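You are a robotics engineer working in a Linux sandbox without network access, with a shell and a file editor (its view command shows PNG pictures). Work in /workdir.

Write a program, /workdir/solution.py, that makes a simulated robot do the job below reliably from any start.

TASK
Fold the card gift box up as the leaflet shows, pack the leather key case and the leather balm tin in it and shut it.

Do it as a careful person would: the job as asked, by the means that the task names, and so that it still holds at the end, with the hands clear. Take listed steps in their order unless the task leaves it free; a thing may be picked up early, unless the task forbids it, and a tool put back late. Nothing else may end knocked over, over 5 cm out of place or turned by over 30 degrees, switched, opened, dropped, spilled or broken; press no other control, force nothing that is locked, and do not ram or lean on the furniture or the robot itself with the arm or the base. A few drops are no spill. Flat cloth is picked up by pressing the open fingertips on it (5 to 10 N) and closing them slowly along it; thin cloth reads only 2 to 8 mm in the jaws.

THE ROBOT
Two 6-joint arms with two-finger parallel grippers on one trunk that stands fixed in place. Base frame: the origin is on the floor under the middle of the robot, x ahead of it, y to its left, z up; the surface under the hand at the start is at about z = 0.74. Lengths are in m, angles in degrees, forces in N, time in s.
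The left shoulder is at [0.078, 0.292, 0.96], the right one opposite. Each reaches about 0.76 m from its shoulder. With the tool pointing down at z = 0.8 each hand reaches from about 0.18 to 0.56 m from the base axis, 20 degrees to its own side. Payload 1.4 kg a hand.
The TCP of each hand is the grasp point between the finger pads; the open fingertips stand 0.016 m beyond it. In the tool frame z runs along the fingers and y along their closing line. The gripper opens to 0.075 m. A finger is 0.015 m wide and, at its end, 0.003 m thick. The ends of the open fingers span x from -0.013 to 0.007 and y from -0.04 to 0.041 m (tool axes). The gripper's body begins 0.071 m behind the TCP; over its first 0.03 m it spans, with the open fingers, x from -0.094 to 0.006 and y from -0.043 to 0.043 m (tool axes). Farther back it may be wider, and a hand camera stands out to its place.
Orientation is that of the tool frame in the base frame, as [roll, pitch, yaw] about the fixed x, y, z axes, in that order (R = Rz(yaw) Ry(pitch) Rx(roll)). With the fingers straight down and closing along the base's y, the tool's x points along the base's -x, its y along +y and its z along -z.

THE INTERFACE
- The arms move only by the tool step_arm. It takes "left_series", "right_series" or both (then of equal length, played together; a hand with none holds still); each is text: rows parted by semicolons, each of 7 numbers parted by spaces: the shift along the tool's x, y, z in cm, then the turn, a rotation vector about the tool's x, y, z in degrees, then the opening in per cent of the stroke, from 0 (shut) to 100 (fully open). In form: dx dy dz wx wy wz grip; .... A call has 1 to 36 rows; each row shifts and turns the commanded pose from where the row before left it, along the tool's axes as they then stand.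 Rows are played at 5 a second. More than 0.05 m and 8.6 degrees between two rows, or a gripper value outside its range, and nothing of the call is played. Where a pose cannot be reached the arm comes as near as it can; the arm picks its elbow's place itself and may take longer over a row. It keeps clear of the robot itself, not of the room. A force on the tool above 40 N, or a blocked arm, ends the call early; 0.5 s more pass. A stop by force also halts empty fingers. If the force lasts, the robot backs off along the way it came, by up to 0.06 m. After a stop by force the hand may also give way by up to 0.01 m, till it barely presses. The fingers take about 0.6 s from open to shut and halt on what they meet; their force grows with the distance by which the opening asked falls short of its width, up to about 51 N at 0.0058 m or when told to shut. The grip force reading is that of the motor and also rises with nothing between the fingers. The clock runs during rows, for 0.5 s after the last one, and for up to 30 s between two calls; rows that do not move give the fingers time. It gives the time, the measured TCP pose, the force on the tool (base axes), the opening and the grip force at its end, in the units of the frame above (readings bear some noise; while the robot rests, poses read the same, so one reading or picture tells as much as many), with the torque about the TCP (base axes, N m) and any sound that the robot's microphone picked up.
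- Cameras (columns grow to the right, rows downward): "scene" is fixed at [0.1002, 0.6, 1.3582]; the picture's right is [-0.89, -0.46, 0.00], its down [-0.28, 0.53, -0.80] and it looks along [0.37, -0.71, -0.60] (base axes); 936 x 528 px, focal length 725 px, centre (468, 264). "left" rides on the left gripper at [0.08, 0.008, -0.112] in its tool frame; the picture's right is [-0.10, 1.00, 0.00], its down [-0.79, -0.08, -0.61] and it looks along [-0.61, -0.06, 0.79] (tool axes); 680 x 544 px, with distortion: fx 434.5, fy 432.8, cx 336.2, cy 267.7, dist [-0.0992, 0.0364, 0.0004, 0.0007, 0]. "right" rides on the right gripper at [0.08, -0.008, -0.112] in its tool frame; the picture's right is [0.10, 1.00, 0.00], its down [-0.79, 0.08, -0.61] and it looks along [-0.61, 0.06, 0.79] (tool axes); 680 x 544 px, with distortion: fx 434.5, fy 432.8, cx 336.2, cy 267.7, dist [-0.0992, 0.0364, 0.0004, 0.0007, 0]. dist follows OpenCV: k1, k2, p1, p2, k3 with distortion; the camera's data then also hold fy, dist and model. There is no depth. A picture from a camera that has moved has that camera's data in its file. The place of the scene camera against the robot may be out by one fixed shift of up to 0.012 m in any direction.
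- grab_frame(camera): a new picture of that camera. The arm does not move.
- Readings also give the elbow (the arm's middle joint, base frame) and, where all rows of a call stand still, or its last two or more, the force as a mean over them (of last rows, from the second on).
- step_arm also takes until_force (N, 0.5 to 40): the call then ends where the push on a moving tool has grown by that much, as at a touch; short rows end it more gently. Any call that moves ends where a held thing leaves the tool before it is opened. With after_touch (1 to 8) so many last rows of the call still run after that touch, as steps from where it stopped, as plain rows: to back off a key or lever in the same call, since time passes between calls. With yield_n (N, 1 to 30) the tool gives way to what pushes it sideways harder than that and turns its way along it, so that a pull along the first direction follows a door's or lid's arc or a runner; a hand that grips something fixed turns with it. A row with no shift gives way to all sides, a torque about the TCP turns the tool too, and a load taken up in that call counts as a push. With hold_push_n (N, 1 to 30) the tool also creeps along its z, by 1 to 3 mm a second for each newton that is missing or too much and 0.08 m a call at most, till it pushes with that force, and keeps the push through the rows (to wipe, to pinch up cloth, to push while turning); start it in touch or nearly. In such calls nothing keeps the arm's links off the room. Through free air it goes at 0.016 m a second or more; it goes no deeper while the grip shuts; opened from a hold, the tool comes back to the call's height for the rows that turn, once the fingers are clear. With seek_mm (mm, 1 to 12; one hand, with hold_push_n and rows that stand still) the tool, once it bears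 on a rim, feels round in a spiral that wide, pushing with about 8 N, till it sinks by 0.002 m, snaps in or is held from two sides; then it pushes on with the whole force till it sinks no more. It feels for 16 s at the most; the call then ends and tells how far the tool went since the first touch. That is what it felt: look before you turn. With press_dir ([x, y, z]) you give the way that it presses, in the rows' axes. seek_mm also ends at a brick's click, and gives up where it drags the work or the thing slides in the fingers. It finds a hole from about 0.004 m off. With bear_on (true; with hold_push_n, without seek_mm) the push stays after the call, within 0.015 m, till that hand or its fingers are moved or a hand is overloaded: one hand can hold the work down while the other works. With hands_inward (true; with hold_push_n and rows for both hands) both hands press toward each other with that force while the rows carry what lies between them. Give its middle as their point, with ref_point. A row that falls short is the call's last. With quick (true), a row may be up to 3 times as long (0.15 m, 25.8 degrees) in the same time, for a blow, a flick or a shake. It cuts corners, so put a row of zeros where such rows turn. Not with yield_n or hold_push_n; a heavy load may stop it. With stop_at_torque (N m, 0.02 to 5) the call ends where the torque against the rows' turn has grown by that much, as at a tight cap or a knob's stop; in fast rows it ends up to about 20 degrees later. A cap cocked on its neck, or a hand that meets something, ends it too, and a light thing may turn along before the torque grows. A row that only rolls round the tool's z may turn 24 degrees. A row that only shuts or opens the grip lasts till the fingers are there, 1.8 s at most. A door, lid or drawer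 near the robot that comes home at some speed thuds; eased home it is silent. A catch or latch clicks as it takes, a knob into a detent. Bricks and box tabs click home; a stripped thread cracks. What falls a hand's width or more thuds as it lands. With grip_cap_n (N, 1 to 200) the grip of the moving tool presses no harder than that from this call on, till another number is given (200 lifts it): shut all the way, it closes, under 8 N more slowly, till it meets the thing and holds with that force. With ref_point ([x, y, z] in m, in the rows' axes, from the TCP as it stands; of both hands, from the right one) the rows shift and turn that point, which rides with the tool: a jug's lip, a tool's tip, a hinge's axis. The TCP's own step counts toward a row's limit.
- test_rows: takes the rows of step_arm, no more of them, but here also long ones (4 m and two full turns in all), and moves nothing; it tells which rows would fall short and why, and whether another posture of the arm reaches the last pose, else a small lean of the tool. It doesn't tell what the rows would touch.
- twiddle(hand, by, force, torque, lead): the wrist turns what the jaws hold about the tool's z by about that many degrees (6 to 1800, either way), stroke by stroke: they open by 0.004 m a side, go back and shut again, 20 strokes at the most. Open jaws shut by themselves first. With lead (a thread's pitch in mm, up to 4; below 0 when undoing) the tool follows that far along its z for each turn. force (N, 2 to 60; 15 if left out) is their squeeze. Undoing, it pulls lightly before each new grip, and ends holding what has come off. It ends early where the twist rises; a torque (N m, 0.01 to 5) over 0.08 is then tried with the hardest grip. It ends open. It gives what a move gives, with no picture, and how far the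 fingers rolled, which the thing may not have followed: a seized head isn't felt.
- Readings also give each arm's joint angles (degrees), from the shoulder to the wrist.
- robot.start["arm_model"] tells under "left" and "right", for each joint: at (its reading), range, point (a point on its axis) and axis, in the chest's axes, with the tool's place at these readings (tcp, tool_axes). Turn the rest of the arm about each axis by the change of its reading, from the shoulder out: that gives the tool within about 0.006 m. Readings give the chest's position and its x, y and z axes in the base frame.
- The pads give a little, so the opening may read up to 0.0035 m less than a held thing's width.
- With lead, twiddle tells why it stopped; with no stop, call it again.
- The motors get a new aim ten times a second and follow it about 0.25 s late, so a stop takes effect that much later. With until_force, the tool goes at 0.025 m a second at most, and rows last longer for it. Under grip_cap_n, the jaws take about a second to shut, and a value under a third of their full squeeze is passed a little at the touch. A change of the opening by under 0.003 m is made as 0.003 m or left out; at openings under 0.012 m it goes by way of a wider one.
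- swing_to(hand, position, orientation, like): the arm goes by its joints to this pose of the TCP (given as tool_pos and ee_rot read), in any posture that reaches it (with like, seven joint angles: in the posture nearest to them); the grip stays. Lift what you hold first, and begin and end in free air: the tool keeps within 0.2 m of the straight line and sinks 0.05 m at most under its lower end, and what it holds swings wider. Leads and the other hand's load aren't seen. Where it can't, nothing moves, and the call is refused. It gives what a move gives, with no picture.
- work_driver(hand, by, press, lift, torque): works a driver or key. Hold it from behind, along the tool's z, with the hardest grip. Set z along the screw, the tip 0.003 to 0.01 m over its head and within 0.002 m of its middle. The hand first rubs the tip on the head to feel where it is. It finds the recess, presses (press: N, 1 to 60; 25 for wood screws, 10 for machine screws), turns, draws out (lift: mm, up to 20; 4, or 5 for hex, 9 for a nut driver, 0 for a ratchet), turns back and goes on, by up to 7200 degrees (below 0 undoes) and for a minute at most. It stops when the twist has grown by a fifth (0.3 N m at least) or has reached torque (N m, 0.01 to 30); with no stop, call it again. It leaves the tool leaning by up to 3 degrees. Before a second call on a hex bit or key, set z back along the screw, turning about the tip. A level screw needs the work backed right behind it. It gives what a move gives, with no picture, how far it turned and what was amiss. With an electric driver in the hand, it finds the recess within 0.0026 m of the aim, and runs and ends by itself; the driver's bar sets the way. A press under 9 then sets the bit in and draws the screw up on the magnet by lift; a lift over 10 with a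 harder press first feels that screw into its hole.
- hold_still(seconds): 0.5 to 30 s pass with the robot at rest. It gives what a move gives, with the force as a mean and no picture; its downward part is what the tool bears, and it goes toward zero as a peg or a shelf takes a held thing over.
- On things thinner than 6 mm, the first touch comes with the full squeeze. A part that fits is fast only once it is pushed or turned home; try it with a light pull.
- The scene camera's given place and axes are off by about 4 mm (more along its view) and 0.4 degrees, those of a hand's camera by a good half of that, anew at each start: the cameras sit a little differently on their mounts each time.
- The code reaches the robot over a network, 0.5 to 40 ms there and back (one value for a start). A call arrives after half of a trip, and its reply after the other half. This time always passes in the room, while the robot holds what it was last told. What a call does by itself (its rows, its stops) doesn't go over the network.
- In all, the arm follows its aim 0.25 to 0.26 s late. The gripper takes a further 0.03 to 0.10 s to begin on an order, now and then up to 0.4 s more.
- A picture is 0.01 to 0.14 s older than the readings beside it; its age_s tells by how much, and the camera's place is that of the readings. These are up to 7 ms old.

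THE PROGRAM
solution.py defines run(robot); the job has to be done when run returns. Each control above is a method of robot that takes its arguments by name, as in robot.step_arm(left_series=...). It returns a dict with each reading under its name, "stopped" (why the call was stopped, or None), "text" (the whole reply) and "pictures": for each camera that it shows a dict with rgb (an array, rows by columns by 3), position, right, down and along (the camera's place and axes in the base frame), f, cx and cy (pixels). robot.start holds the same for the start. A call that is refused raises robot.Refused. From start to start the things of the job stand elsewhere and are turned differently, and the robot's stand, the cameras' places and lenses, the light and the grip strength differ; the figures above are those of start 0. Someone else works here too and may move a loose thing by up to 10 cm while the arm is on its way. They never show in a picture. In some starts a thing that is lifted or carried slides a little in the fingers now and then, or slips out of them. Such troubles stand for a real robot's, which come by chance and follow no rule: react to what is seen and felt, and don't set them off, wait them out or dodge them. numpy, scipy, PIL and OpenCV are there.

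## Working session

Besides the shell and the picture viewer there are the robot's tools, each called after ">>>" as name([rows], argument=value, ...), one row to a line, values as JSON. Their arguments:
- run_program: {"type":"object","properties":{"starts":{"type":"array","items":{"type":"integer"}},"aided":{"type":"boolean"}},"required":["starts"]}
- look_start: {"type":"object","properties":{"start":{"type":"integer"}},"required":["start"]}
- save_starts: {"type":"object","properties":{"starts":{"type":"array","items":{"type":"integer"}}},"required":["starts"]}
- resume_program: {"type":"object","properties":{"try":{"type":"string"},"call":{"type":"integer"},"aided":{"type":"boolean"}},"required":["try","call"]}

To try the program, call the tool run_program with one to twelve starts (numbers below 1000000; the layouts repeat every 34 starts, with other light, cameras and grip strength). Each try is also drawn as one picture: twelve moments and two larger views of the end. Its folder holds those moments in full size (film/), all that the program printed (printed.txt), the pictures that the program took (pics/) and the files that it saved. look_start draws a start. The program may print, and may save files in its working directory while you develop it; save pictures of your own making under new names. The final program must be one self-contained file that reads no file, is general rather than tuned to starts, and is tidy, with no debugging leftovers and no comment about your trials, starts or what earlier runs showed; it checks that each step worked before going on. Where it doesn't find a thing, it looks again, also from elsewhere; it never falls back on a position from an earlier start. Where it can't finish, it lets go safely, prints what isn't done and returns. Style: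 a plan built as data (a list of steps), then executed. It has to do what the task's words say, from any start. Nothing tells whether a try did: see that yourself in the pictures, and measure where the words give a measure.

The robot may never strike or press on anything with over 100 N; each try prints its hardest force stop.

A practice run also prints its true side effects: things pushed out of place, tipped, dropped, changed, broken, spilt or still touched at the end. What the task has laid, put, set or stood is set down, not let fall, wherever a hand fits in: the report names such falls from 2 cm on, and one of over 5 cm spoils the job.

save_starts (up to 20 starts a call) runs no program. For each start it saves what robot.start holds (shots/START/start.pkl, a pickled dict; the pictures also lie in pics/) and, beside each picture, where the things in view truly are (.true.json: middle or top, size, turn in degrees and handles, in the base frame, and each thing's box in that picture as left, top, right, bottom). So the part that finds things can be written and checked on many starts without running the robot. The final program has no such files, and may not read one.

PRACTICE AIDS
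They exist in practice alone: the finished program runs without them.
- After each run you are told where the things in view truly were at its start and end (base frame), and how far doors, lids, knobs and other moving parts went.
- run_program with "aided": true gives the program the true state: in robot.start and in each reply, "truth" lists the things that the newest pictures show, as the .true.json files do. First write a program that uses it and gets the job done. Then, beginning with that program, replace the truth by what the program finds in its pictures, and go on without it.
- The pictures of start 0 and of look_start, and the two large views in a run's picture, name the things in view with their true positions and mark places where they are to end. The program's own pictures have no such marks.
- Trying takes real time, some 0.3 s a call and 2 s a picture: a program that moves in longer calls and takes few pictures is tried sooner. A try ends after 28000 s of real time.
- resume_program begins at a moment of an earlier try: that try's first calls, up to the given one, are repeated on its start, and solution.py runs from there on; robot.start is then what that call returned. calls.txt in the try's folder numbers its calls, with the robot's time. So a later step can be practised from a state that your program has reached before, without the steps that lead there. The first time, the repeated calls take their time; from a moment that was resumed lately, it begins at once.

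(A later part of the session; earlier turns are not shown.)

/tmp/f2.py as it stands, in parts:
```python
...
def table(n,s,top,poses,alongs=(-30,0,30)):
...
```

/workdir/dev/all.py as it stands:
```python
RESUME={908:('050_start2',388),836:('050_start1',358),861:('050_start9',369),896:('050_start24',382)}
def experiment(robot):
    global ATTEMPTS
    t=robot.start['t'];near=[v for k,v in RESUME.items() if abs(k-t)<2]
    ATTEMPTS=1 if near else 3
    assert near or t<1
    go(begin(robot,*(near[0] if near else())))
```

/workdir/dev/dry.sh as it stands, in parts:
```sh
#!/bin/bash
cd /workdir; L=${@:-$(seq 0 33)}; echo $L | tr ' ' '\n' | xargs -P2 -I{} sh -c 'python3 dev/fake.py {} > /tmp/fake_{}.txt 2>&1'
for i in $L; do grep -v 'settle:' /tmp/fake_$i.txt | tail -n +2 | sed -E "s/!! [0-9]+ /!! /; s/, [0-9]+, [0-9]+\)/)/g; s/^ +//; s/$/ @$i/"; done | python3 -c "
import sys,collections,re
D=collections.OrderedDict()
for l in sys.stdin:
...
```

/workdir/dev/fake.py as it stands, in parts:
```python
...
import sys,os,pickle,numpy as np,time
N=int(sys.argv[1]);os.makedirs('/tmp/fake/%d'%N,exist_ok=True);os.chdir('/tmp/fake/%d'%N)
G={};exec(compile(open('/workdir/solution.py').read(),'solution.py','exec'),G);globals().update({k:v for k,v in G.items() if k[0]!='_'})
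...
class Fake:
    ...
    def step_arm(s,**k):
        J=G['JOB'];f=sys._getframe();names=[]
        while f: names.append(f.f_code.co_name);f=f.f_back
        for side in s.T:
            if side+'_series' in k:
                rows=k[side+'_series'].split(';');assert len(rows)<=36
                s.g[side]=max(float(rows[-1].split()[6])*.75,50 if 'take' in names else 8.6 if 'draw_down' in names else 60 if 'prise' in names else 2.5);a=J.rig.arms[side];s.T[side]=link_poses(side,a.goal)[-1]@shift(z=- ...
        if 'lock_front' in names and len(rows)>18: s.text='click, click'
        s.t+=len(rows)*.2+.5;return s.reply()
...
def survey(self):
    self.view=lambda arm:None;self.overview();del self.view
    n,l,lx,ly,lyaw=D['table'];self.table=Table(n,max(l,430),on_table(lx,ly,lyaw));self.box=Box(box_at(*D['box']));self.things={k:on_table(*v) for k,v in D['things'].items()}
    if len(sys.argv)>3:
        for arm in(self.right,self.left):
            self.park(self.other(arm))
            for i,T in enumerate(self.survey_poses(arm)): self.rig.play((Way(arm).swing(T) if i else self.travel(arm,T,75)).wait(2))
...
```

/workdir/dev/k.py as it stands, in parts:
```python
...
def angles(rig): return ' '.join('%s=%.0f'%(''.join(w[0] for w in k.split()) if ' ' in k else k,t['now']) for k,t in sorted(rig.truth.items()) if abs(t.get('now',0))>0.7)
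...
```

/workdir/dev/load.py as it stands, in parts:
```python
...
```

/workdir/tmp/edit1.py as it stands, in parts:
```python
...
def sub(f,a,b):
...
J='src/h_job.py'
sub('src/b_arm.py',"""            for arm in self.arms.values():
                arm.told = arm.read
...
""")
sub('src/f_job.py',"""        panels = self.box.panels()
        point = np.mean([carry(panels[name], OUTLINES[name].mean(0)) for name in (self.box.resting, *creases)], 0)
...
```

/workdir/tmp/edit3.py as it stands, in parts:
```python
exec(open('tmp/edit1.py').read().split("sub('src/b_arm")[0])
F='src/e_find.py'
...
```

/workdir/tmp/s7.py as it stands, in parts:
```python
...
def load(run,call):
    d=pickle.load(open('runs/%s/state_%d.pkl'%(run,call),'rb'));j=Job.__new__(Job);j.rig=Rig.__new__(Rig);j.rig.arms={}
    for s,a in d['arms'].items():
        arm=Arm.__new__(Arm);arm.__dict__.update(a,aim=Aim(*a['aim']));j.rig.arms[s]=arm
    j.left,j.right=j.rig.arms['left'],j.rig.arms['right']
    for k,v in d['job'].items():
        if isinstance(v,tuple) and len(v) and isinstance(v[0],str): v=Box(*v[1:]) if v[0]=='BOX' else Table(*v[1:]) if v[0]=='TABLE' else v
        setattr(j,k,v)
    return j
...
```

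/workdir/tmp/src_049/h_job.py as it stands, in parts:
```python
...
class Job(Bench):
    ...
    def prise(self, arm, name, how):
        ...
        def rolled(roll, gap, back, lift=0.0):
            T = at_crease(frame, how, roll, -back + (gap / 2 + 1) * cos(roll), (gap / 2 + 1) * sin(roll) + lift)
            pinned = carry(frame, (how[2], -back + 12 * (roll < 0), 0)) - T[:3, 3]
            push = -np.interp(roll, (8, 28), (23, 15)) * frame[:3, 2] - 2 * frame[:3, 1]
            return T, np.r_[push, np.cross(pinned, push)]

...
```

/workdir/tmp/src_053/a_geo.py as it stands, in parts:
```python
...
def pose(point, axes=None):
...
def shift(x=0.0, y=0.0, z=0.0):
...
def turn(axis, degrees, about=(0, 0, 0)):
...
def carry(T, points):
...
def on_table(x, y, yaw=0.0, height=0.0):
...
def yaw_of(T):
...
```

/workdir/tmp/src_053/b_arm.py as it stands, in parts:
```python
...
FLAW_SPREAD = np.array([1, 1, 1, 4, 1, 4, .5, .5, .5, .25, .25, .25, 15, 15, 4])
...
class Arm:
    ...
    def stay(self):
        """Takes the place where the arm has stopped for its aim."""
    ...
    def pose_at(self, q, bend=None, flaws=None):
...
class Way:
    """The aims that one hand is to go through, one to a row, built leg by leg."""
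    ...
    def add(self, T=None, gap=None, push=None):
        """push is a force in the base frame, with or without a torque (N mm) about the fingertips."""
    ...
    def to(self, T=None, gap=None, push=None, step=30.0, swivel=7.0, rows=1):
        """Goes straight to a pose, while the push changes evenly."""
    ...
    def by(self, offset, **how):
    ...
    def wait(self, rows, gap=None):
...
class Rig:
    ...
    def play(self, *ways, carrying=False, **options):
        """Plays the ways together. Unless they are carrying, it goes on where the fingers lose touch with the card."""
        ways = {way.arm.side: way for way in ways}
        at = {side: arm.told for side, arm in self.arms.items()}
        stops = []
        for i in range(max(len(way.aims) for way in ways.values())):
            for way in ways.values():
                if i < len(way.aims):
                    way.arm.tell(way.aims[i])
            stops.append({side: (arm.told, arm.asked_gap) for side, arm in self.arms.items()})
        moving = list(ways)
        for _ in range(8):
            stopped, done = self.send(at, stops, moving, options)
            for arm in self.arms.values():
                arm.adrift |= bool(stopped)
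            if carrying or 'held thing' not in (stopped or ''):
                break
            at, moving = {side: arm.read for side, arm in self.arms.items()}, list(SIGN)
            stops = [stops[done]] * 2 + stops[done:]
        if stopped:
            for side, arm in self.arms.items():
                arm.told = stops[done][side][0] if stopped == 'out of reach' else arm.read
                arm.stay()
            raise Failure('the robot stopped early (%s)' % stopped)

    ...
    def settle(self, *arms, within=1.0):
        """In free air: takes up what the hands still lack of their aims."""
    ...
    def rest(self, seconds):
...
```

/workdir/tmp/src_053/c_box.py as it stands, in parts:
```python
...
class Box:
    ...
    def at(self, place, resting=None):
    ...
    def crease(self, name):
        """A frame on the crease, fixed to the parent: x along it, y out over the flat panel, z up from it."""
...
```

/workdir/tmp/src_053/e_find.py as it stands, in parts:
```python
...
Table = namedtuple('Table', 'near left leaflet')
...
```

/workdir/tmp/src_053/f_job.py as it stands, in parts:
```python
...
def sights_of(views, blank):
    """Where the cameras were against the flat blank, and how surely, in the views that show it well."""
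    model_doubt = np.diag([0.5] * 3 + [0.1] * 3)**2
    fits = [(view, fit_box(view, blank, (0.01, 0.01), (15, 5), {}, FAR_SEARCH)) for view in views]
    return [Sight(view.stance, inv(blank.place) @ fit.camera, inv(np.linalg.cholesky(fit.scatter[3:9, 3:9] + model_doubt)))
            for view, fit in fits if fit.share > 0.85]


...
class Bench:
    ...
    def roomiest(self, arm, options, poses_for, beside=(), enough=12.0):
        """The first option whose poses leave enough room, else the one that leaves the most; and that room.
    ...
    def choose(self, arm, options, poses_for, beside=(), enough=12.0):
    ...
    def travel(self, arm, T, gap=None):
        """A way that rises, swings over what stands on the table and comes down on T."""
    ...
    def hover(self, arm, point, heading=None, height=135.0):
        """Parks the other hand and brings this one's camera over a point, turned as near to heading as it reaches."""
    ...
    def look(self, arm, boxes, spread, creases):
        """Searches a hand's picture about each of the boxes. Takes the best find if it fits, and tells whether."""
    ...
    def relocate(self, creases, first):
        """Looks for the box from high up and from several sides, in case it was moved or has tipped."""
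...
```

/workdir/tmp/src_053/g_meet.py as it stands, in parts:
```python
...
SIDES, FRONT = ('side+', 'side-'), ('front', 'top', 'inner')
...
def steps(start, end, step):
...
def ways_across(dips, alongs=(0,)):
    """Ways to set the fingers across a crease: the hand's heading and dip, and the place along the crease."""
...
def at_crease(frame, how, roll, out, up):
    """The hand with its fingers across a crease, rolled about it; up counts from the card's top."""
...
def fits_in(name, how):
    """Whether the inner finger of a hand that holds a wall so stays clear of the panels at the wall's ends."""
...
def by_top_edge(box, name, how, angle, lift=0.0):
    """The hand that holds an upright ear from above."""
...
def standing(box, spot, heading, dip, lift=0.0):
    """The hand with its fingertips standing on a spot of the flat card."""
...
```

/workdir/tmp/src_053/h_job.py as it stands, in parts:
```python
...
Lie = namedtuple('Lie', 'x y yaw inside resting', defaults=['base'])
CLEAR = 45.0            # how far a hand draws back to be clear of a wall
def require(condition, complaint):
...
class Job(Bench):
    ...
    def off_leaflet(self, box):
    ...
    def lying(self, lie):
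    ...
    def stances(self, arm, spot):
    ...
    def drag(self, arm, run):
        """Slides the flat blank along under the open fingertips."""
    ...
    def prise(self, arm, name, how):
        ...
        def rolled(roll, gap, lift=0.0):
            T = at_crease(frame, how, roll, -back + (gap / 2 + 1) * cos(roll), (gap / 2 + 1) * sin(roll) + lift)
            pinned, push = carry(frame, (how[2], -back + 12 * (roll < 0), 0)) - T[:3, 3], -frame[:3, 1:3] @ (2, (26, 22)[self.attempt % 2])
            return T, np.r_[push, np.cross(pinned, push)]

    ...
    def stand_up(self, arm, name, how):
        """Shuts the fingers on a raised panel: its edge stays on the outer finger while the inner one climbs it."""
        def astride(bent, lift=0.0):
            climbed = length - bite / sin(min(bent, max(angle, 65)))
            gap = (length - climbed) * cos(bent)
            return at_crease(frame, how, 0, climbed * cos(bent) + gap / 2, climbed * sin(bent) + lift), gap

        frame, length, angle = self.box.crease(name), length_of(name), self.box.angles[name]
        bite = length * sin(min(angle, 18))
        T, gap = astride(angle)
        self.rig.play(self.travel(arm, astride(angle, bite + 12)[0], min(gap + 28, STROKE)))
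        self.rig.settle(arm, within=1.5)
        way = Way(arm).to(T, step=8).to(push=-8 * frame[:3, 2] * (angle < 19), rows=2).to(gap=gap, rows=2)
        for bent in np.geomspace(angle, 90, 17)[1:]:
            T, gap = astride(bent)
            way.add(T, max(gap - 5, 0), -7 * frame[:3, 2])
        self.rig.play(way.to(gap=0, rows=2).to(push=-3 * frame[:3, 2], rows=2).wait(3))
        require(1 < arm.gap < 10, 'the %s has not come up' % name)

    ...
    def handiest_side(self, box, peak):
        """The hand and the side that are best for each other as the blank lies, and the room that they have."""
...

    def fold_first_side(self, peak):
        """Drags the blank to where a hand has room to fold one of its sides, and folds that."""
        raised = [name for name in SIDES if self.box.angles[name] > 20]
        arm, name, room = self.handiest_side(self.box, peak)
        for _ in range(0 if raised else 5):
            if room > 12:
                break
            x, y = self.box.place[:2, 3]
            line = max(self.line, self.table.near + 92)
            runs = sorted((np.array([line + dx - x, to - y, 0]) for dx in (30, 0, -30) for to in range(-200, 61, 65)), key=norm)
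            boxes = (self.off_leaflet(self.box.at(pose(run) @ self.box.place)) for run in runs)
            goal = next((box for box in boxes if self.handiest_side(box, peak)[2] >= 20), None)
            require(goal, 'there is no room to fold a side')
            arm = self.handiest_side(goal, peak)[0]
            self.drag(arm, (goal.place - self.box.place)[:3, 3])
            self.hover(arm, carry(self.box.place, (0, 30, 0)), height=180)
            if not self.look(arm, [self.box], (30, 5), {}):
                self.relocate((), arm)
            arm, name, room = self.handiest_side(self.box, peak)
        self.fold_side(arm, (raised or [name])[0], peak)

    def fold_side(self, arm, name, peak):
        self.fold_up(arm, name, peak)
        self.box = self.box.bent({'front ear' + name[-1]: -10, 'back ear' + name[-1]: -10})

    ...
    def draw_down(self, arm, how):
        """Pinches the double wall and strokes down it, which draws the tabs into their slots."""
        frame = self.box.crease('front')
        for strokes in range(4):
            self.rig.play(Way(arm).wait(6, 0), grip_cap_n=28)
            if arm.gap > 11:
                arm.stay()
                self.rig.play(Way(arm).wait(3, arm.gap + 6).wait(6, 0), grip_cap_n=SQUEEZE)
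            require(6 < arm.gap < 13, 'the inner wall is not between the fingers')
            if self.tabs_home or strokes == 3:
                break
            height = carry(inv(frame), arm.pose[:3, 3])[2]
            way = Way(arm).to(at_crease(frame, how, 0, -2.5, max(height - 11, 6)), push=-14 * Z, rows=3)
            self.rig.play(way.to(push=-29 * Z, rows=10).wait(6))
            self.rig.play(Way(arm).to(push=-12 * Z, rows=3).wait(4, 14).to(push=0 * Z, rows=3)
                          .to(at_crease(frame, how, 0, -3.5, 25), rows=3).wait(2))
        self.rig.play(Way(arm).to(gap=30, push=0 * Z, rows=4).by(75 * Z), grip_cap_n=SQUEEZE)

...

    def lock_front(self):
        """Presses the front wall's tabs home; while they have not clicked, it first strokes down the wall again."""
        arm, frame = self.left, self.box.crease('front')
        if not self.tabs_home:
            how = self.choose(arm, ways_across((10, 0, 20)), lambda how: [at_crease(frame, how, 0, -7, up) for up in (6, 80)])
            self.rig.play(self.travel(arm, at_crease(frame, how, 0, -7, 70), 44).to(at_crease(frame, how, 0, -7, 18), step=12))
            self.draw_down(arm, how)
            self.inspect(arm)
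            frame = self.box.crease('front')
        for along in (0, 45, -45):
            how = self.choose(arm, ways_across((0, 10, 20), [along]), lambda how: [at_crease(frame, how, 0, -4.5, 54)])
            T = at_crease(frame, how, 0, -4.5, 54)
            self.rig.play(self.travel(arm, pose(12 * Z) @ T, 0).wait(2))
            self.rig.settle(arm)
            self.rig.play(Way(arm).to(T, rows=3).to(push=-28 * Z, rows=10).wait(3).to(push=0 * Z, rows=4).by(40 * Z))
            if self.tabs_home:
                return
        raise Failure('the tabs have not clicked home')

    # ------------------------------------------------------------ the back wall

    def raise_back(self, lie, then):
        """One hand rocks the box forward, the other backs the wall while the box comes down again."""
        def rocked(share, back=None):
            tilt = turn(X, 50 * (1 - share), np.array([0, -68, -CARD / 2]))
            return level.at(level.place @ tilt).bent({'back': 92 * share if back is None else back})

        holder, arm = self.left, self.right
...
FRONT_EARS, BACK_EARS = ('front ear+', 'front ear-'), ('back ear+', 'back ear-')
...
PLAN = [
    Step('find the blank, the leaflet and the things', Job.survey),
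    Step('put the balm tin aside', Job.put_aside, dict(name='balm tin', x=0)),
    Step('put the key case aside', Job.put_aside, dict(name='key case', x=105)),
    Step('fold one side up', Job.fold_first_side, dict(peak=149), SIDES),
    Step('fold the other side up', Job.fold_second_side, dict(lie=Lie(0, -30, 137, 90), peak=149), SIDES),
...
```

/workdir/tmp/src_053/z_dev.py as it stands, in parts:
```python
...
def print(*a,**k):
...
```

```bash
cd /workdir && cat > tmp/edit54.py <<'EOF'
exec(open('tmp/edit1.py').read().split("sub('src/b_arm")[0])
s=open(J).read()
a=s.index('    def fold_first_side(');b=s.index('    def fold_side(')
s=s[:a]+'''    def place_to_fold(self, peak):
        """The nearest lie of the blank that leaves ample room to fold a side, else the best; with the hand and its room."""
        x, y = self.box.place[:2, 3]
        line, best = max(self.line, self.table.near + 92), (None, None, -np.inf)
        runs = [np.array([line + dx - x, to - y, 0]) for dx in (50, 30, 0, -30) for to in range(-200, 61, 65)]
        for run in sorted(runs, key=norm):
            box = self.off_leaflet(self.box.at(pose(run) @ self.box.place))
            arm, _, room = self.handiest_side(box, peak)
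            if room > best[2]:
                best = box, arm, room
            if room >= 20:
                break
        return best

    def fold_first_side(self, peak):
        """Drags the blank to where a hand has room to fold one of its sides, and folds that."""
        raised = [name for name in SIDES if self.box.angles[name] > 20]
        arm, name, room = self.handiest_side(self.box, peak)
        for _ in range(0 if raised else 5):
            if room > 12:
                break
            goal, arm_there, room_there = self.place_to_fold(peak)
            if room > max(4, room_there - 4):
                break
            self.drag(arm_there, (goal.place - self.box.place)[:3, 3])
            self.hover(arm_there, carry(self.box.place, (0, 30, 0)), height=180)
            if not self.look(arm_there, [self.box], (30, 5), {}):
                self.relocate((), arm_there)
            arm, name, room = self.handiest_side(self.box, peak)
        self.fold_side(arm, (raised or [name])[0], peak)

'''+s[b:]
a=s.index('    def lock_front(');b=s.index('    # ------------------------------------------------------------ the back wall')
s=s[:a]+'''    def lock_front(self):
        """Feels for the double wall with the fingers, then presses it home from above."""
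        arm, frame = self.left, self.box.crease('front')
        ways = [how for how in ways_across((0, 10, 20), [(0, 40, -40)[self.attempt % 3]]) if fits_in('front', how)]
        how = self.choose(arm, ways, lambda how: [at_crease(frame, how, 0, -4, up) for up in (6, 80)])
        self.rig.play(self.travel(arm, at_crease(frame, how, 0, -4, 70), 44).to(at_crease(frame, how, 0, -4, 25), step=12))
        self.draw_down(arm, how)
        T = at_crease(self.box.crease('front'), how, 0, -6, 54)
        self.rig.play(Way(arm).wait(3, 0).to(pose(12 * Z) @ T).wait(1))
        self.rig.settle(arm)
        self.rig.play(Way(arm).to(T, rows=3).to(push=-26 * Z, rows=10).wait(2))
        require(arm.lack < 12, 'the fingers have slipped off the wall')
        self.rig.rest(5)
        self.rig.play(Way(arm).to(push=0 * Z, rows=4).by(40 * Z))
        require(self.tabs_home, 'the tabs have not clicked home')

'''+s[b:]
open(J,'w').write(s)
sub(J,'''            self.rig.play(Way(arm).to(push=-12 * Z, rows=3).wait(4, 14).to(push=0 * Z, rows=3)
                          .to(at_crease(frame, how, 0, -3.5, 25), rows=3).wait(2))
''','''            self.rig.play(Way(arm).to(push=-12 * Z, rows=3).wait(2).wait(4, 14).to(push=0 * Z, rows=3)
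                          .to(at_crease(frame, how, 0, -3.5, 25), rows=3).wait(2))
        self.box = self.box.at(self.box.place @ shift(y=-3.5 - carry(inv(frame), arm.pose[:3, 3])[1]))
''')
sub(J,'''            pinned, push = carry(frame, (how[2], -back + 12 * (roll < 0), 0)) - T[:3, 3], -frame[:3, 1:3] @ (2, (26, 22)[self.attempt % 2])
''','''            pinned = carry(frame, (how[2], -back + 12 * (roll < 0), 0)) - T[:3, 3]
            push = -frame[:3, 1:3] @ (2, 23 - 3 * (self.attempt % 2))
''')
sub(J,'''        way = Way(arm).to(T, step=8).to(push=-8 * frame[:3, 2] * (angle < 19), rows=2).to(gap=gap, rows=2)
''','''        way = Way(arm).to(T, step=8).to(push=-8 * frame[:3, 2] * (angle < 19), rows=2)
        for opening in steps(way.last.gap, gap, 7):
            way.add(gap=opening)
''')
sub('src/f_job.py','fit.share > 0.85','fit.share > 0.62')
EOF
python3 tmp/edit54.py && diff -r src tmp/src_053 | head -120; python3 dev/brief.py 053_start6 "fold the near wing" "fold the flap" | cut -c1-200 | head -70
```

```text
diff -r src/f_job.py tmp/src_053/f_job.py
19c19
<             for view, fit in fits if fit.share > 0.62]
---
>             for view, fit in fits if fit.share > 0.85]
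diff -r src/h_job.py tmp/src_053/h_job.py
128,129c128
<             pinned = carry(frame, (how[2], -back + 12 * (roll < 0), 0)) - T[:3, 3]
<             push = -frame[:3, 1:3] @ (2, 23 - 3 * (self.attempt % 2))
---
>             pinned, push = carry(frame, (how[2], -back + 12 * (roll < 0), 0)) - T[:3, 3], -frame[:3, 1:3] @ (2, (26, 22)[self.attempt % 2])
173,175c172
<         way = Way(arm).to(T, step=8).to(push=-8 * frame[:3, 2] * (angle < 19), rows=2)
<         for opening in steps(way.last.gap, gap, 7):
<             way.add(gap=opening)
---
>         way = Way(arm).to(T, step=8).to(push=-8 * frame[:3, 2] * (angle < 19), rows=2).to(gap=gap, rows=2)
237,250d233
<     def place_to_fold(self, peak):
<         """The nearest lie of the blank that leaves ample room to fold a side, else the best; with the hand and its room."""
<         x, y = self.box.place[:2, 3]
<         line, best = max(self.line, self.table.near + 92), (None, None, -np.inf)
<         runs = [np.array([line + dx - x, to - y, 0]) for dx in (50, 30, 0, -30) for to in range(-200, 61, 65)]
<         for run in sorted(runs, key=norm):
<             box = self.off_leaflet(self.box.at(pose(run) @ self.box.place))
<             arm, _, room = self.handiest_side(box, peak)
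<             if room > best[2]:
<                 best = box, arm, room
<             if room >= 20:
<                 break
<         return best
< 
258,264c241,251
<             goal, arm_there, room_there = self.place_to_fold(peak)
<             if room > max(4, room_there - 4):
<                 break
<             self.drag(arm_there, (goal.place - self.box.place)[:3, 3])
<             self.hover(arm_there, carry(self.box.place, (0, 30, 0)), height=180)
<             if not self.look(arm_there, [self.box], (30, 5), {}):
<                 self.relocate((), arm_there)
---
>             x, y = self.box.place[:2, 3]
>             line = max(self.line, self.table.near + 92)
>             runs = sorted((np.array([line + dx - x, to - y, 0]) for dx in (30, 0, -30) for to in range(-200, 61, 65)), key=norm)
>             boxes = (self.off_leaflet(self.box.at(pose(run) @ self.box.place)) for run in runs)
>             goal = next((box for box in boxes if self.handiest_side(box, peak)[2] >= 20), None)
>             require(goal, 'there is no room to fold a side')
>             arm = self.handiest_side(goal, peak)[0]
>             self.drag(arm, (goal.place - self.box.place)[:3, 3])
>             self.hover(arm, carry(self.box.place, (0, 30, 0)), height=180)
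>             if not self.look(arm, [self.box], (30, 5), {}):
>                 self.relocate((), arm)
395c382
<             self.rig.play(Way(arm).to(push=-12 * Z, rows=3).wait(2).wait(4, 14).to(push=0 * Z, rows=3)
---
>             self.rig.play(Way(arm).to(push=-12 * Z, rows=3).wait(4, 14).to(push=0 * Z, rows=3)
397d383
<         self.box = self.box.at(self.box.place @ shift(y=-3.5 - carry(inv(frame), arm.pose[:3, 3])[1]))
421c407
<         """Feels for the double wall with the fingers, then presses it home from above."""
---
>         """Presses the front wall's tabs home; while they have not clicked, it first strokes down the wall again."""
423,434c409,423
<         ways = [how for how in ways_across((0, 10, 20), [(0, 40, -40)[self.attempt % 3]]) if fits_in('front', how)]
<         how = self.choose(arm, ways, lambda how: [at_crease(frame, how, 0, -4, up) for up in (6, 80)])
<         self.rig.play(self.travel(arm, at_crease(frame, how, 0, -4, 70), 44).to(at_crease(frame, how, 0, -4, 25), step=12))
<         self.draw_down(arm, how)
<         T = at_crease(self.box.crease('front'), how, 0, -6, 54)
<         self.rig.play(Way(arm).wait(3, 0).to(pose(12 * Z) @ T).wait(1))
<         self.rig.settle(arm)
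<         self.rig.play(Way(arm).to(T, rows=3).to(push=-26 * Z, rows=10).wait(2))
<         require(arm.lack < 12, 'the fingers have slipped off the wall')
<         self.rig.rest(5)
<         self.rig.play(Way(arm).to(push=0 * Z, rows=4).by(40 * Z))
<         require(self.tabs_home, 'the tabs have not clicked home')
---
>         if not self.tabs_home:
>             how = self.choose(arm, ways_across((10, 0, 20)), lambda how: [at_crease(frame, how, 0, -7, up) for up in (6, 80)])
>             self.rig.play(self.travel(arm, at_crease(frame, how, 0, -7, 70), 44).to(at_crease(frame, how, 0, -7, 18), step=12))
>             self.draw_down(arm, how)
>             self.inspect(arm)
>             frame = self.box.crease('front')
>         for along in (0, 45, -45):
>             how = self.choose(arm, ways_across((0, 10, 20), [along]), lambda how: [at_crease(frame, how, 0, -4.5, 54)])
>             T = at_crease(frame, how, 0, -4.5, 54)
>             self.rig.play(self.travel(arm, pose(12 * Z) @ T, 0).wait(2))
>             self.rig.settle(arm)
>             self.rig.play(Way(arm).to(T, rows=3).to(push=-28 * Z, rows=10).wait(3).to(push=0 * Z, rows=4).by(40 * Z))
>             if self.tabs_home:
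>                 return
>         raise Failure('the tabs have not clicked home')
== 053_start6
STEP fold the near wing call 234 t=578 06:39:40
 chose grip:1 R (180, 10, 0) room 42
 236 look R m0.000 s4959 527 89 143B w+=2 | err [4 -1] -0.1 w+=0 m0.000 B
 chose grip:1 R (180, 10, 0) room 42
 237 prise:10 R[108 198 4] a[-2 -4 3] F[0 -1 1] g69.0/0 | 529 86 143B tilt41
 240 prise:13 R[107 198 -1] a[-1 -4 2] F[2 1 26] g68.6/0 | 529 86 143B tilt41
 241 prise:16 R[103 198 -1] a[-2 -4 2] F[4 0 25] g57.3/15 | 529 86 143B tilt41
 242 prise:24 R[97 196 10] a[3 -3 2] F[3 0 26] g55.0/10 | 529 86 143B w+=32 tilt41
 243 prise:32 R[106 198 -1] a[1 -4 2] F[2 -1 24] g64.7/0 | 529 86 143B w+=11 tilt41
 244 prise:16 R[102 197 -1] a[0 -3 2] F[4 0 24] g55.8/15 | 529 86 143B tilt41
 245 prise:24 R[97 196 10] a[4 -2 2] F[3 1 26] g51.5/10 | 529 86 143B w+=44 tilt41
 246 prise:32 R[106 198 -2] a[0 -4 3] F[2 0 25] g64.4/0 | 529 86 143B w+=18 tilt41
 247 prise:33 R[107 194 30] a[-1 0 1] F[1 3 -1] g70.6/0 | 529 86 143B tilt41
 249 look R m0.000 s5012 527 89 143B w+=20 | err [4 -1] -0.1 w+=18 m0.000 B
 chose grip:1 R (180, 10, 0) room 42
 250 stand_up:10 R[111 197 26] a[-4 -3 1] F[0 -1 1] g69.0/0 | 529 86 143B tilt41
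 STOP 254 stopped in row 10 (right hand): the force on the tool passed its limit at 40 N (the readings are from after the stop); the commanded pose is now the m
 254 stand_up:16 R[109 195 10] a[0 0 0] F[0 -1 2] g35.9/0 | 532 86 143B tilt40
PRINT Trying to fold the near wing: the robot stopped early (stopped in row 10 (right hand): the force on the tool passed its limit at 40 N (the readings are fr
 255 relieve:3 L[461 -110 207] a[0 0 0] F[1 0 0] g44.5/0 | 532 86 143B tilt40
 256 relieve:3 R[104 195 33] a[11 9 -23] F[0 0 13] g4.7/53 | 546 80 141B w+=66 tilt40
 257 back_off:5 R[117 213 114] a[1 -3 4] F[0 -2 0] g29.6/0 | 548 79 142B ba=39 w+=24 tilt39
 260 relieve:3 R[-69 615 207] a[0 0 0] F[0 0 0] g29.6/0 | 548 79 142B tilt39
 261 relieve:3 L[479 -98 207] a[0 0 0] F[-1 0 1] g44.5/0 | 548 79 142B tilt39
 262 back_off:5 L[479 -98 207] a[0 0 0] F[0 -1 1] g69.4/0 | 548 79 142B tilt39
 265 look L m0.158 s3553 555 64 126 w+=18 | err [40 -1] -16.9 w+=24 m0.000 B
 265 look L m0.000 s4705 547 87 143B w+=31 | err [4 -6] 0.1 w+=24 m0.000 B
 chose grip:1 R (180, 10, 0) room 30
 268 look R m0.000 s5465 547 80 142B w+=29 | err [2 0] -0.3 w+=24 m0.000 B
 chose grip:1 R (180, 10, 0) room 33
 269 stand_up:10 R[111 195 33] a[0 -1 2] F[1 -1 1] g53.0/0 | 548 79 142B tilt39
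 272 stand_up:16 R[86 196 32] a[-3 1 -2] F[1 1 3] g2.0/53 | 550 81 142B w+=90 tilt39
 273 overbend:10 R[56 197 6] a[-3 0 2] F[5 2 11] g8.6/0 | 550 81 142B w+=160 tilt39
 275 overbend:15 R[80 199 58] a[2 -2 0] F[2 3 -2] g44.9/0 | 552 80 142B w+=94 tilt39
 277 look R m0.000 s5190 549 83 142B w+=99 | err [5 -1] -0.1 w+=94 m0.000 B
STEP fold the far wing call 277 t=670 06:42:38
 chose grip:1 R (0, 10, 0) room 42
 279 look R m0.000 s5658 549 84 143B w-=0 | err [4 -1] 0.3 w-=0 m0.000 B
 chose grip:1 R (0, 10, 0) room 42
 280 prise:10 R[-97 195 6] a[-1 -2 1] F[0 -1 0] g69.0/0 | 552 80 142B tilt39
 284 prise:13 R[-94 196 -4] a[-3 -3 4] F[-1 0 25] g69.0/0 | 552 80 142B tilt39
 285 prise:16 R[-89 196 -3] a[-3 -3 4] F[-4 -3 23] g58.5/13 | 554 79 142B tilt39
 286 prise:24 R[-83 196 7] a[-6 -3 6] F[-3 -1 25] g55.8/9 | 554 79 142B w-=30 tilt39
 287 prise:32 R[-93 194 -3] a[-2 -1 4] F[3 2 26] g66.7/0 | 554 79 142B w-=10 tilt39
 288 prise:16 R[-88 196 -3] a[-2 -2 5] F[-4 -1 23] g57.3/14 | 554 78 142B tilt39
 289 prise:24 R[-83 196 7] a[-5 -3 6] F[-2 1 25] g53.0/9 | 554 78 142B w-=42 tilt39
 290 prise:32 R[-92 194 -3] a[-2 -1 4] F[-1 2 25] g65.9/0 | 554 78 142B w-=17 tilt39
 291 prise:33 R[-97 194 31] a[0 -1 0] F[0 0 -1] g71.8/0 | 554 79 142B be+=90 tilt39
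 293 look R m0.000 s5863 551 81 142B w-=19 | err [3 0] 0.4 w-=17 m0.000 B
 chose grip:1 R (0, 10, 0) room 42
 294 stand_up:10 R[-100 197 25] a[0 -2 2] F[-1 0 2] g68.6/0 | 554 79 142B tilt39
 297 stand_up:16 R[-79 197 31] a[0 -1 0] F[0 2 2] g2.0/53 | 555 79 142B w-=90 tilt38
 298 overbend:10 R[-48 197 5] a[0 0 2] F[-1 2 12] g8.6/0 | 554 81 142B w-=160 tilt38
 300 overbend:15 R[-76 198 55] a[-1 -1 2] F[3 7 0] g44.5/0 | 552 83 142B w-=94 tilt38
 302 look R m0.000 s5385 550 88 143B w-=99 | err [3 -3] 0.5 w-=94 m0.000 B
```

```bash
cd /workdir && cat > tmp/edit55.py <<'EOF'
exec(open('tmp/edit1.py').read().split("sub('src/b_arm")[0])
sub('src/b_arm.py','''                arm.told = stops[done][side][0] if stopped == 'out of reach' else arm.read
                arm.stay()
''','''                told, arm.asked_gap = stops[done][side]
                arm.told = told if stopped == 'out of reach' else arm.read
                arm.stay()
''')
sub('dev/fake.py',"if 'lock_front' in names and len(rows)>18: s.text='click, click'","if 'draw_down' in names and len(rows)>18: s.text='click, click'")
sub('dev/fake.py',"    if len(sys.argv)>3:\n","""    if SEED:
        r=np.random.default_rng(SEED*100+N)
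        for a in(self.left,self.right):
            a.flaws=r.normal(size=15)*FLAW_SPREAD*np.r_[[.8]*12,.6,.6,.6];a.aim=a.aim._replace(pose=a.pose_at(a.goal))
        G_=shift(*r.normal(size=2)*8);self.table=Table(n+G_[0,3]+r.normal()*4,max(l,430),G_@on_table(lx+r.normal()*4,ly+r.normal()*6,lyaw+r.normal()*1.2));self.box=self.box.at(G_@self.box.place@turn(Z,r.normal()*1.5));self.things={k:G_@v for k,v in self.things.items()}
    if len(sys.argv)>3:
""")
sub('dev/fake.py',"N=int(sys.argv[1]);","SEED=int(os.environ.get('SEED',0));N=int(sys.argv[1]);")
EOF
python3 tmp/edit55.py && dev/mk.sh dev/all.py && python3 - <<'EOF'
import sys;sys.argv=['x']
exec(open('tmp/s7.py').read().split("if __name__")[0])
j=load('053_start7',66);import time;t=time.time();g,a,r=j.place_to_fold(149);print(j.box.place[:2,3],g.place[:2,3],a.side,r,time.time()-t, j.handiest_side(j.box,149)[1:])
EOF
grep -h -A1 calibrated runs/053_start*/log.txt | grep calibrated | awk '{print $3,$4,$5,$6,$7,$8,$9,$10,$11,$12,$13,$14,$15,$16,$17,$18,$19,$20}' | sed -n '2~2p'; python3 - <<'EOF'
import pickle,glob,numpy as np
np.set_printoptions(precision=1,suppress=True,linewidth=200)
F=[]
for d in glob.glob('/workdir/runs/053*'):
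    f=sorted(glob.glob(d+'/state_*.pkl'),key=lambda s:int(s.split('_')[-1][:-4]))[1];s=pickle.load(open(f,'rb'));F+=[a['flaws'] for a in s['arms'].values()]
print(np.mean(F,0));print(np.std(F,0))
EOF
```

```text
[371.08 -45.52] [412.56 -70.  ] right 20.415445216233252 0.8278849124908447 ('side-', np.float64(3.163966575473033))
22 miss 1.39 446 46 199 table [240 644 680 4 -14] line 400 gauge [7 -2] 0.0
22 miss 1.19 436 -6 168 table [280 648 684 -4 2] line 400 gauge [-1 0] -0.5
20 miss 1.17 493 -81 150 table [332 544 752 -112 16] line 400 gauge [3 -3] -0.1
22 miss 1.27 337 -34 183 table [176 592 604 -108 8] line 399 gauge [-7 -5] -0.5
22 miss 1.08 503 -113 187 table [336 548 712 -12 10] line 400 gauge [8 -1] 0.3
4 miss 0.37 321 -47 163 table [192 548 624 -68 -8] line 400 gauge [6 0] -0.5
6 miss 0.71 343 -47 208 table [176 596 580 -136 2] line 397 gauge [-6 -3] 0.0
5 miss 1.24 483 -188 175 table [340 496 724 -272 14] line 400 gauge [4 -7] -1.6
5 miss 1.23 455 -197 181 table [284 440 660 -208 2] line 400 gauge [0 -7] -0.6
5 miss 0.91 495 -203 212 table [324 448 752 -248 8] line 400 gauge [2 1] 0.3
6 miss 1.09 376 -46 183 table [180 596 612 -68 18] line 371 gauge [-1 -3] -0.0
6 miss 1.47 409 -42 189 table [236 596 616 -80 2] line 400 gauge [2 -4] -0.4
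[-0.2 -0.3 -0.5  0.1  0.5 -0.4  0.3 -0.1 -0.4  0.  -0.   0.  -0.5 -0.3 -1. ]
[0.3 0.3 0.4 2.1 1.  2.3 0.3 0.1 0.3 0.2 0.1 0.1 6.1 1.9 1.7]
```

```bash
cd /workdir && SEED=1 dev/dry.sh 2>&1 | tail -40
```

```text
[pack the key case] !! hover:7<find , 'left')  3:-3 8:-1 9:0 11:-1 13:-3 21:-1 
[shut the box] !! tuck_flap:25<shut  )  5:-1 8:-1 11:-1 12:-1 17:-1 33:-1 
[shut the box] !! shut:18<carry_out  )  5:-1 8:-1 11:-1 12:-1 17:-1 29:-1 32:-1 33:-2 
[stand the box on its base] !! park:4<hover , 'right')  11:-5 
[shut the box] !! shut:10<carry_out , 'right')  11:-1 17:0 
[turn the back ears in] chose pin:2 L ((0, -165))   14:-11 14:-11 14:-11 18:-11 18:-11 18:-11 23:-9 23:-9 23:-9 26:-12 26:-12 26:-12 
[turn the back ears in] PRINT Trying to turn the back ears in: the left hand cannot reach there  14 14 14 18 18 18 23 23 23 26 26 26 
[turn the back ears in] GAVE UP turn the back ears in  14 18 23 26 
```

```bash
cd /workdir && SEED=1 python3 dev/fake.py 14 v | grep -A25 "STEP turn the back" | cut -c1-180; python3 - <<'EOF'
import pickle
D=pickle.load(open('/workdir/tmp/lay.pkl','rb'))
for n in range(34): print(n,[round(float(v)) for v in D[n]['table']],[round(float(v)) for v in D[n]['box']],{k[0]:[round(float(x)) for x in v] for k,v in D[n]['things'].items()})
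EOF
```

```text
STEP turn the back ears in call 90 t=249 06:58:46
   chose turn_ears:8 R (180, -20, 0) room 20
   chose turn_ears:8 R (0, 0, 0) room 50
   chose pin:2 L ((0, -165), 57, 36) room -11
PRINT Trying to turn the back ears in: the left hand cannot reach there
   chose turn_ears:8 R (180, -20, 0) room 20
   chose turn_ears:8 R (0, 0, 0) room 50
   chose pin:2 L ((0, -165), 57, 36) room -11
PRINT Trying to turn the back ears in: the left hand cannot reach there
   chose turn_ears:8 R (180, -20, 0) room 20
   chose turn_ears:8 R (0, 0, 0) room 50
   chose pin:2 L ((0, -165), 57, 36) room -11
PRINT Trying to turn the back ears in: the left hand cannot reach there
GAVE UP turn the back ears in

0 [184, 344, 616, -68, -8] [315, -47, 164] {'k': [485, 186, -106], 'b': [388, 195, -122]}
1 [236, 164, 632, -180, -10] [355, -43, 174] {'k': [516, 162, -24], 'b': [388, 188, -76]}
2 [272, 548, 692, -184, 2] [433, -108, 141] {'k': [572, 154, 80], 'b': [470, 189, -113]}
3 [188, 448, 592, -128, 2] [349, -44, -152] {'k': [488, 270, 83], 'b': [357, 184, -100]}
4 [320, 232, 716, -248, 14] [479, -181, 177] {'k': [637, 129, 115], 'b': [508, 139, -89]}
5 [280, 436, 668, -212, 4] [455, -190, -179] {'k': [583, 0, -119], 'b': [459, 41, -61]}
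6 [332, 248, 756, -256, 8] [493, -204, -149] {'k': [638, 17, 158], 'b': [477, 91, -96]}
7 [192, 596, 612, -40, 18] [377, -43, -177] {'k': [469, 227, -172], 'b': [362, 222, -115]}
8 [228, 504, 608, -72, 4] [407, -38, -170] {'k': [516, 215, 30], 'b': [405, 184, -80]}
9 [284, 376, 684, -64, -4] [448, -58, 148] {'k': [567, 209, -21], 'b': [443, 249, -82]}
10 [348, 444, 760, -84, -14] [483, 36, -177] {'k': [642, 298, -112], 'b': [507, 284, -108]}
11 [232, 408, 672, -20, -14] [439, 47, -161] {'k': [531, 297, -107], 'b': [407, 284, -59]}
12 [292, 640, 692, -4, 4] [437, -6, 168] {'k': [585, 298, -43], 'b': [480, 270, -121]}
13 [288, 600, 688, -152, 6] [479, -77, -177] {'k': [576, 225, 139], 'b': [473, 246, -63]}
14 [216, 464, 592, -152, 2] [431, -70, -174] {'k': [534, 201, 120], 'b': [417, 195, -72]}
15 [232, 164, 640, -44, 12] [460, -148, -153] {'k': [514, 144, 115], 'b': [392, 195, -76]}
16 [204, 596, 596, -52, 4] [350, -60, 157] {'k': [453, 205, 30], 'b': [350, 193, -74]}
17 [276, 564, 660, -32, 0] [435, -8, 175] {'k': [573, 260, -68], 'b': [423, 246, -89]}
18 [280, 396, 720, -32, 14] [475, -43, -175] {'k': [587, 223, 161], 'b': [428, 226, -55]}
19 [276, 260, 680, -92, 2] [429, -101, -150] {'k': [566, 169, -83], 'b': [430, 129, -94]}
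20 [192, 276, 572, -228, 2] [326, -162, 147] {'k': [457, 83, 175], 'b': [341, 88, -109]}
21 [256, 544, 644, -68, -6] [390, -143, 158] {'k': [486, 190, -92], 'b': [388, 190, -87]}
22 [284, 232, 676, -276, -8] [458, -222, -155] {'k': [590, 88, -56], 'b': [489, 77, -74]}
23 [180, 652, 616, -64, 18] [363, -88, 9] {'k': [464, 281, -162], 'b': [325, 278, -61]}
24 [340, 220, 736, -268, -10] [500, -179, -156] {'k': [592, 123, -72], 'b': [492, 94, -81]}
25 [328, 316, 752, -116, 16] [490, -78, 150] {'k': [626, 160, 65], 'b': [534, 166, -91]}
26 [344, 176, 728, -168, -6] [467, -198, -12] {'k': [637, 137, -71], 'b': [533, 134, -120]}
27 [384, 412, 800, -152, -14] [520, -66, 163] {'k': [639, 240, 111], 'b': [544, 222, -114]}
28 [216, 464, 636, -160, -6] [472, -182, 174] {'k': [536, 63, -62], 'b': [375, 83, -66]}
29 [280, 116, 672, -240, -2] [470, -132, -159] {'k': [592, 126, 42], 'b': [436, 123, -103]}
30 [228, 452, 620, -264, -2] [457, -190, 178] {'k': [535, 77, -108], 'b': [436, 61, -97]}
31 [340, 396, 768, -156, -14] [534, -169, 173] {'k': [633, 62, 161], 'b': [471, 56, -90]}
32 [176, 616, 612, -68, 8] [344, -29, -177] {'k': [478, 202, 31], 'b': [321, 215, -77]}
33 [340, 532, 704, 0, 10] [495, -111, -174] {'k': [617, 165, -92], 'b': [510, 128, -72]}
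```

```bash
cd /workdir && cat > tmp/p14.py <<'EOF'
import sys,glob;sys.argv=['x']
exec(open('tmp/s7.py').read().split("if __name__")[0].replace("'runs/%s/state_%d.pkl'","'%s/state_%d.pkl'"))
for N in(14,18,23,26,0):
    fs=[f for f in glob.glob('/tmp/fake/%d/state_*.pkl'%N) if pickle.load(open(f,'rb'))['what']=='turn the back ears in'];f=max(fs,key=os.path.getmtime)
    j=load('/tmp/fake/%d'%N,int(f.split('_')[-1][:-4]));lie=PLAN[6].details['lie'];print(N,j.box.place[:2,3],yaw_of(j.box.place),j.line,j.table.near)
    j.box=j.lying(lie);print('  lie',j.box.place[:2,3],j.right.flaws[:6])
    arm=j.right;peak=156
    def poses(name, how): return [by_top_edge(j.box, name, how, *at) for at in ((-10, CLEAR), (50, 0), (92, CLEAR), (peak, 0))]
    for name in BACK_EARS:
        print('  ',name,[(how[:2],round(min(j.room(arm,T) for T in poses(name,how)))) for how in ways_across((0,10,-10,20,-20,30))])
    grips={name:j.roomiest(arm,ways_across((0,10,-10,20,-20,30)),lambda how:poses(name,how))[0] for name in BACK_EARS}
    st=[s for spot in((0,-150),(0,-165)) for s in j.stances(j.left,spot)]
    for name,how in grips.items():
        print('  ',name,how,[round(j.roomiest(j.left,st,lambda s:[standing(j.box,*s)@shift(z=-b) for b in(0,75)],[T],enough=40)[1]) for T in poses(name,how)])
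EOF
python3 tmp/p14.py 2>&1 | cut -c1-330
```

```text
14 [400.  75.] 177.0 400 234.66852317642284
  lie [400. -75.] [-1.45 -0.8  -0.45  2.89 -0.19 -5.27]
   back ear+ [((0, 0), -31), ((180, 0), -3), ((0, 10), -35), ((180, 10), -9), ((0, -10), -27), ((180, -10), 8), ((0, 20), -39), ((180, 20), -16), ((0, -20), -24), ((180, -20), 20), ((0, 30), -43), ((180, 30), -24)]
   back ear- [((0, 0), 50), ((180, 0), -42), ((0, 10), 49), ((180, 10), -44), ((0, -10), 9), ((180, -10), -40), ((0, 20), 41), ((180, 20), -46), ((0, -20), -28), ((180, -20), -39), ((0, 30), 32), ((180, 30), -49)]
   back ear+ (180, -20, 0) [64, 64, 48, -11]
   back ear- (0, 0, 0) [54, 49, 61, 42]
18 [400.  75.] 177.0 400 270.2983687551245
  lie [400. -75.] [-1.01 -0.04  1.1   5.15  0.35 -5.45]
   back ear+ [((0, 0), -30), ((180, 0), -1), ((0, 10), -34), ((180, 10), -8), ((0, -10), -26), ((180, -10), 11), ((0, 20), -39), ((180, 20), -15), ((0, -20), -24), ((180, -20), 25), ((0, 30), -43), ((180, 30), -23)]
   back ear- [((0, 0), 59), ((180, 0), -41), ((0, 10), 51), ((180, 10), -43), ((0, -10), 21), ((180, -10), -39), ((0, 20), 42), ((180, 20), -46), ((0, -20), -19), ((180, -20), -38), ((0, 30), 33), ((180, 30), -48)]
   back ear+ (180, -20, 0) [44, 44, 46, -11]
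   back ear- (0, 0, 0) [46, 46, 46, 42]
23 [362.28  75.  ] 177.0 362.2754633942527 182.01078219399722
  lie [362.28 -75.  ] [ 0.11  1.23 -0.53 -1.    0.27 -7.06]
   back ear+ [((0, 0), -36), ((180, 0), -6), ((0, 10), -40), ((180, 10), -14), ((0, -10), -32), ((180, -10), 5), ((0, 20), -45), ((180, 20), -21), ((0, -20), -29), ((180, -20), 15), ((0, 30), -49), ((180, 30), -29)]
   back ear- [((0, 0), 52), ((180, 0), -44), ((0, 10), 43), ((180, 10), -46), ((0, -10), 30), ((180, -10), -42), ((0, 20), 34), ((180, 20), -49), ((0, -20), -2), ((180, -20), -41), ((0, 30), 23), ((180, 30), -52)]
   back ear+ (180, -20, 0) [73, 73, 45, -9]
   back ear- (0, 0, 0) [52, 48, 57, 42]
26 [406.71  75.  ] 177.0 400 356.7083052170237
  lie [406.71 -75.  ] [-1.23 -1.2  -0.94 -5.   -1.08  1.13]
   back ear+ [((0, 0), -32), ((180, 0), 0), ((0, 10), -35), ((180, 10), -6), ((0, -10), -29), ((180, -10), 11), ((0, 20), -38), ((180, 20), -13), ((0, -20), -27), ((180, -20), 13), ((0, 30), -42), ((180, 30), -20)]
   back ear- [((0, 0), 27), ((180, 0), -38), ((0, 10), 33), ((180, 10), -40), ((0, -10), -15), ((180, -10), -36), ((0, 20), 35), ((180, 20), -42), ((0, -20), -40), ((180, -20), -36), ((0, 30), 32), ((180, 30), -44)]
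   back ear+ (180, -20, 0) [64, 64, 49, -12]
   back ear- (0, 0, 0) [55, 49, 61, 41]
0 [400.  75.] 177.0 400 185.43099844752976
  lie [400. -75.] [ 0.26 -0.55 -0.02  1.52 -1.54 -3.18]
   back ear+ [((0, 0), -32), ((180, 0), 4), ((0, 10), -35), ((180, 10), -5), ((0, -10), -30), ((180, -10), 17), ((0, 20), -38), ((180, 20), -12), ((0, -20), -28), ((180, -20), 29), ((0, 30), -41), ((180, 30), -19)]
   back ear- [((0, 0), 47), ((180, 0), -38), ((0, 10), 50), ((180, 10), -40), ((0, -10), 5), ((180, -10), -36), ((0, 20), 48), ((180, 20), -43), ((0, -20), -29), ((180, -20), -35), ((0, 30), 39), ((180, 30), -46)]
   back ear+ (180, -10, 0) [57, 57, 43, 15]
   back ear- (0, 0, 0) [54, 49, 59, 42]
```

```bash
cd /workdir && cat > tmp/p15.py <<'EOF'
import sys,glob;sys.argv=['x']
exec(open('tmp/s7.py').read().split("if __name__")[0].replace("'runs/%s/state_%d.pkl'","'%s/state_%d.pkl'"))
J_=[]
for N in(14,23,26,27,0,20):
    fs=[f for f in glob.glob('/tmp/fake/%d/state_*.pkl'%N) if pickle.load(open(f,'rb'))['what']=='turn the back ears in'];f=max(fs,key=os.path.getmtime)
    J_.append(load('/tmp/fake/%d'%N,int(f.split('_')[-1][:-4])))
for y in(-75,-40,-110):
  for yaw in(175,183,190,197):
    out=[]
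    for j in J_:
        j.box=j.lying(Lie(0,y,yaw,50));arm=j.right;peak=156
        def poses(name, how): return [by_top_edge(j.box, name, how, *at) for at in ((-10, CLEAR), (50, 0), (92, CLEAR), (peak, 0))]
        R={name:j.roomiest(arm,ways_across((0,10,-10,20,-20,30)),lambda how:poses(name,how)) for name in BACK_EARS}
        st=[s for spot in((0,-150),(0,-165)) for s in j.stances(j.left,spot)]
        r=j.roomiest(j.left,st,lambda s:[standing(j.box,*s)@shift(z=-b) for b in(0,75)],[T for n in R for T in poses(n,R[n][0])[2:]],enough=30)[1]
        out.append('%s pin %3.0f'%(' '.join('%d/%d:%.0f'%(h[0],h[1],x) for h,x in R.values()),r))
    print(y,yaw,' | '.join(out),flush=True)
EOF
python3 tmp/p15.py 2>&1 | cut -c1-330
```

```text
-75 175 180/-20:-4 0/0:43 pin  -8 | 180/-20:-5 0/0:38 pin  -5 | 180/-20:-3 0/0:34 pin  -9 | 180/-20:20 0/0:42 pin -10 | 180/-20:2 0/0:50 pin  -8 | 180/-20:7 0/0:47 pin  -8
-75 183 180/-20:20 0/0:50 pin -11 | 180/-20:15 0/0:52 pin  -9 | 180/-20:13 0/0:27 pin -12 | 180/0:22 0/0:34 pin  32 | 180/-10:17 0/0:47 pin  15 | 180/-10:21 0/0:42 pin  17
-75 190 180/0:16 0/0:44 pin  25 | 180/-10:28 0/0:56 pin  15 | 180/0:21 0/0:20 pin  25 | 180/0:42 0/0:24 pin  26 | 180/0:24 0/0:42 pin  25 | 180/0:28 0/0:37 pin  25
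-75 197 180/0:35 0/0:38 pin  28 | 180/0:32 0/0:53 pin  29 | 180/0:40 0/0:12 pin  28 | 180/0:61 0/0:6 pin  27 | 180/0:43 0/0:38 pin  28 | 180/0:46 0/0:39 pin  29
-40 175 180/-20:-13 0/0:35 pin  -8 | 180/-20:-17 0/0:29 pin  -5 | 180/-20:-12 0/0:27 pin  -8 | 180/-20:3 0/0:35 pin -10 | 180/-20:-8 0/0:42 pin  -8 | 180/-20:-7 0/0:42 pin  -8
-40 183 180/-20:2 0/0:43 pin  -9 | 180/-20:-1 0/0:43 pin  -6 | 180/-20:6 0/0:17 pin  -9 | 180/-10:19 0/0:20 pin   9 | 180/-20:12 0/0:40 pin  -9 | 180/-20:15 0/0:36 pin  -9
-40 190 180/-10:14 0/0:35 pin  14 | 180/-20:23 0/0:51 pin -11 | 180/-10:19 0/10:15 pin   9 | 180/0:29 0/10:11 pin  20 | 180/-10:22 0/0:33 pin  12 | 180/0:13 0/0:31 pin  27
-40 197 180/0:22 0/0:18 pin  27 | 180/0:16 0/0:46 pin  28 | 180/0:28 0/10:-3 pin  19 | 180/0:48 0/10:-8 pin  20 | 180/0:30 0/0:20 pin  27 | 180/0:31 0/0:33 pin  27
-110 175 180/-20:13 0/0:52 pin  -8 | 180/-10:-1 0/0:48 pin  13 | 180/-20:13 0/0:39 pin  -9 | 180/0:13 0/0:47 pin  29 | 180/-20:22 0/0:57 pin  -8 | 180/-10:13 0/0:50 pin  18
-110 183 180/-10:25 0/0:55 pin  14 | 180/-10:16 0/0:61 pin  13 | 180/0:14 0/0:33 pin  28 | 180/0:37 0/0:41 pin  29 | 180/0:19 0/0:52 pin  28 | 180/0:23 0/0:46 pin  27
-110 190 180/0:31 0/0:50 pin  26 | 180/0:30 0/0:60 pin  27 | 180/0:35 0/0:28 pin  26 | 180/0:56 0/0:35 pin  25 | 180/0:39 0/0:47 pin  26 | 180/0:43 0/0:42 pin  27
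-110 197 180/0:50 0/0:46 pin  30 | 180/0:49 0/0:57 pin  31 | 180/0:54 0/0:23 pin  29 | 180/0:74 0/0:29 pin  28 | 180/0:57 0/0:47 pin  30 | 180/0:62 0/0:44 pin  30
```

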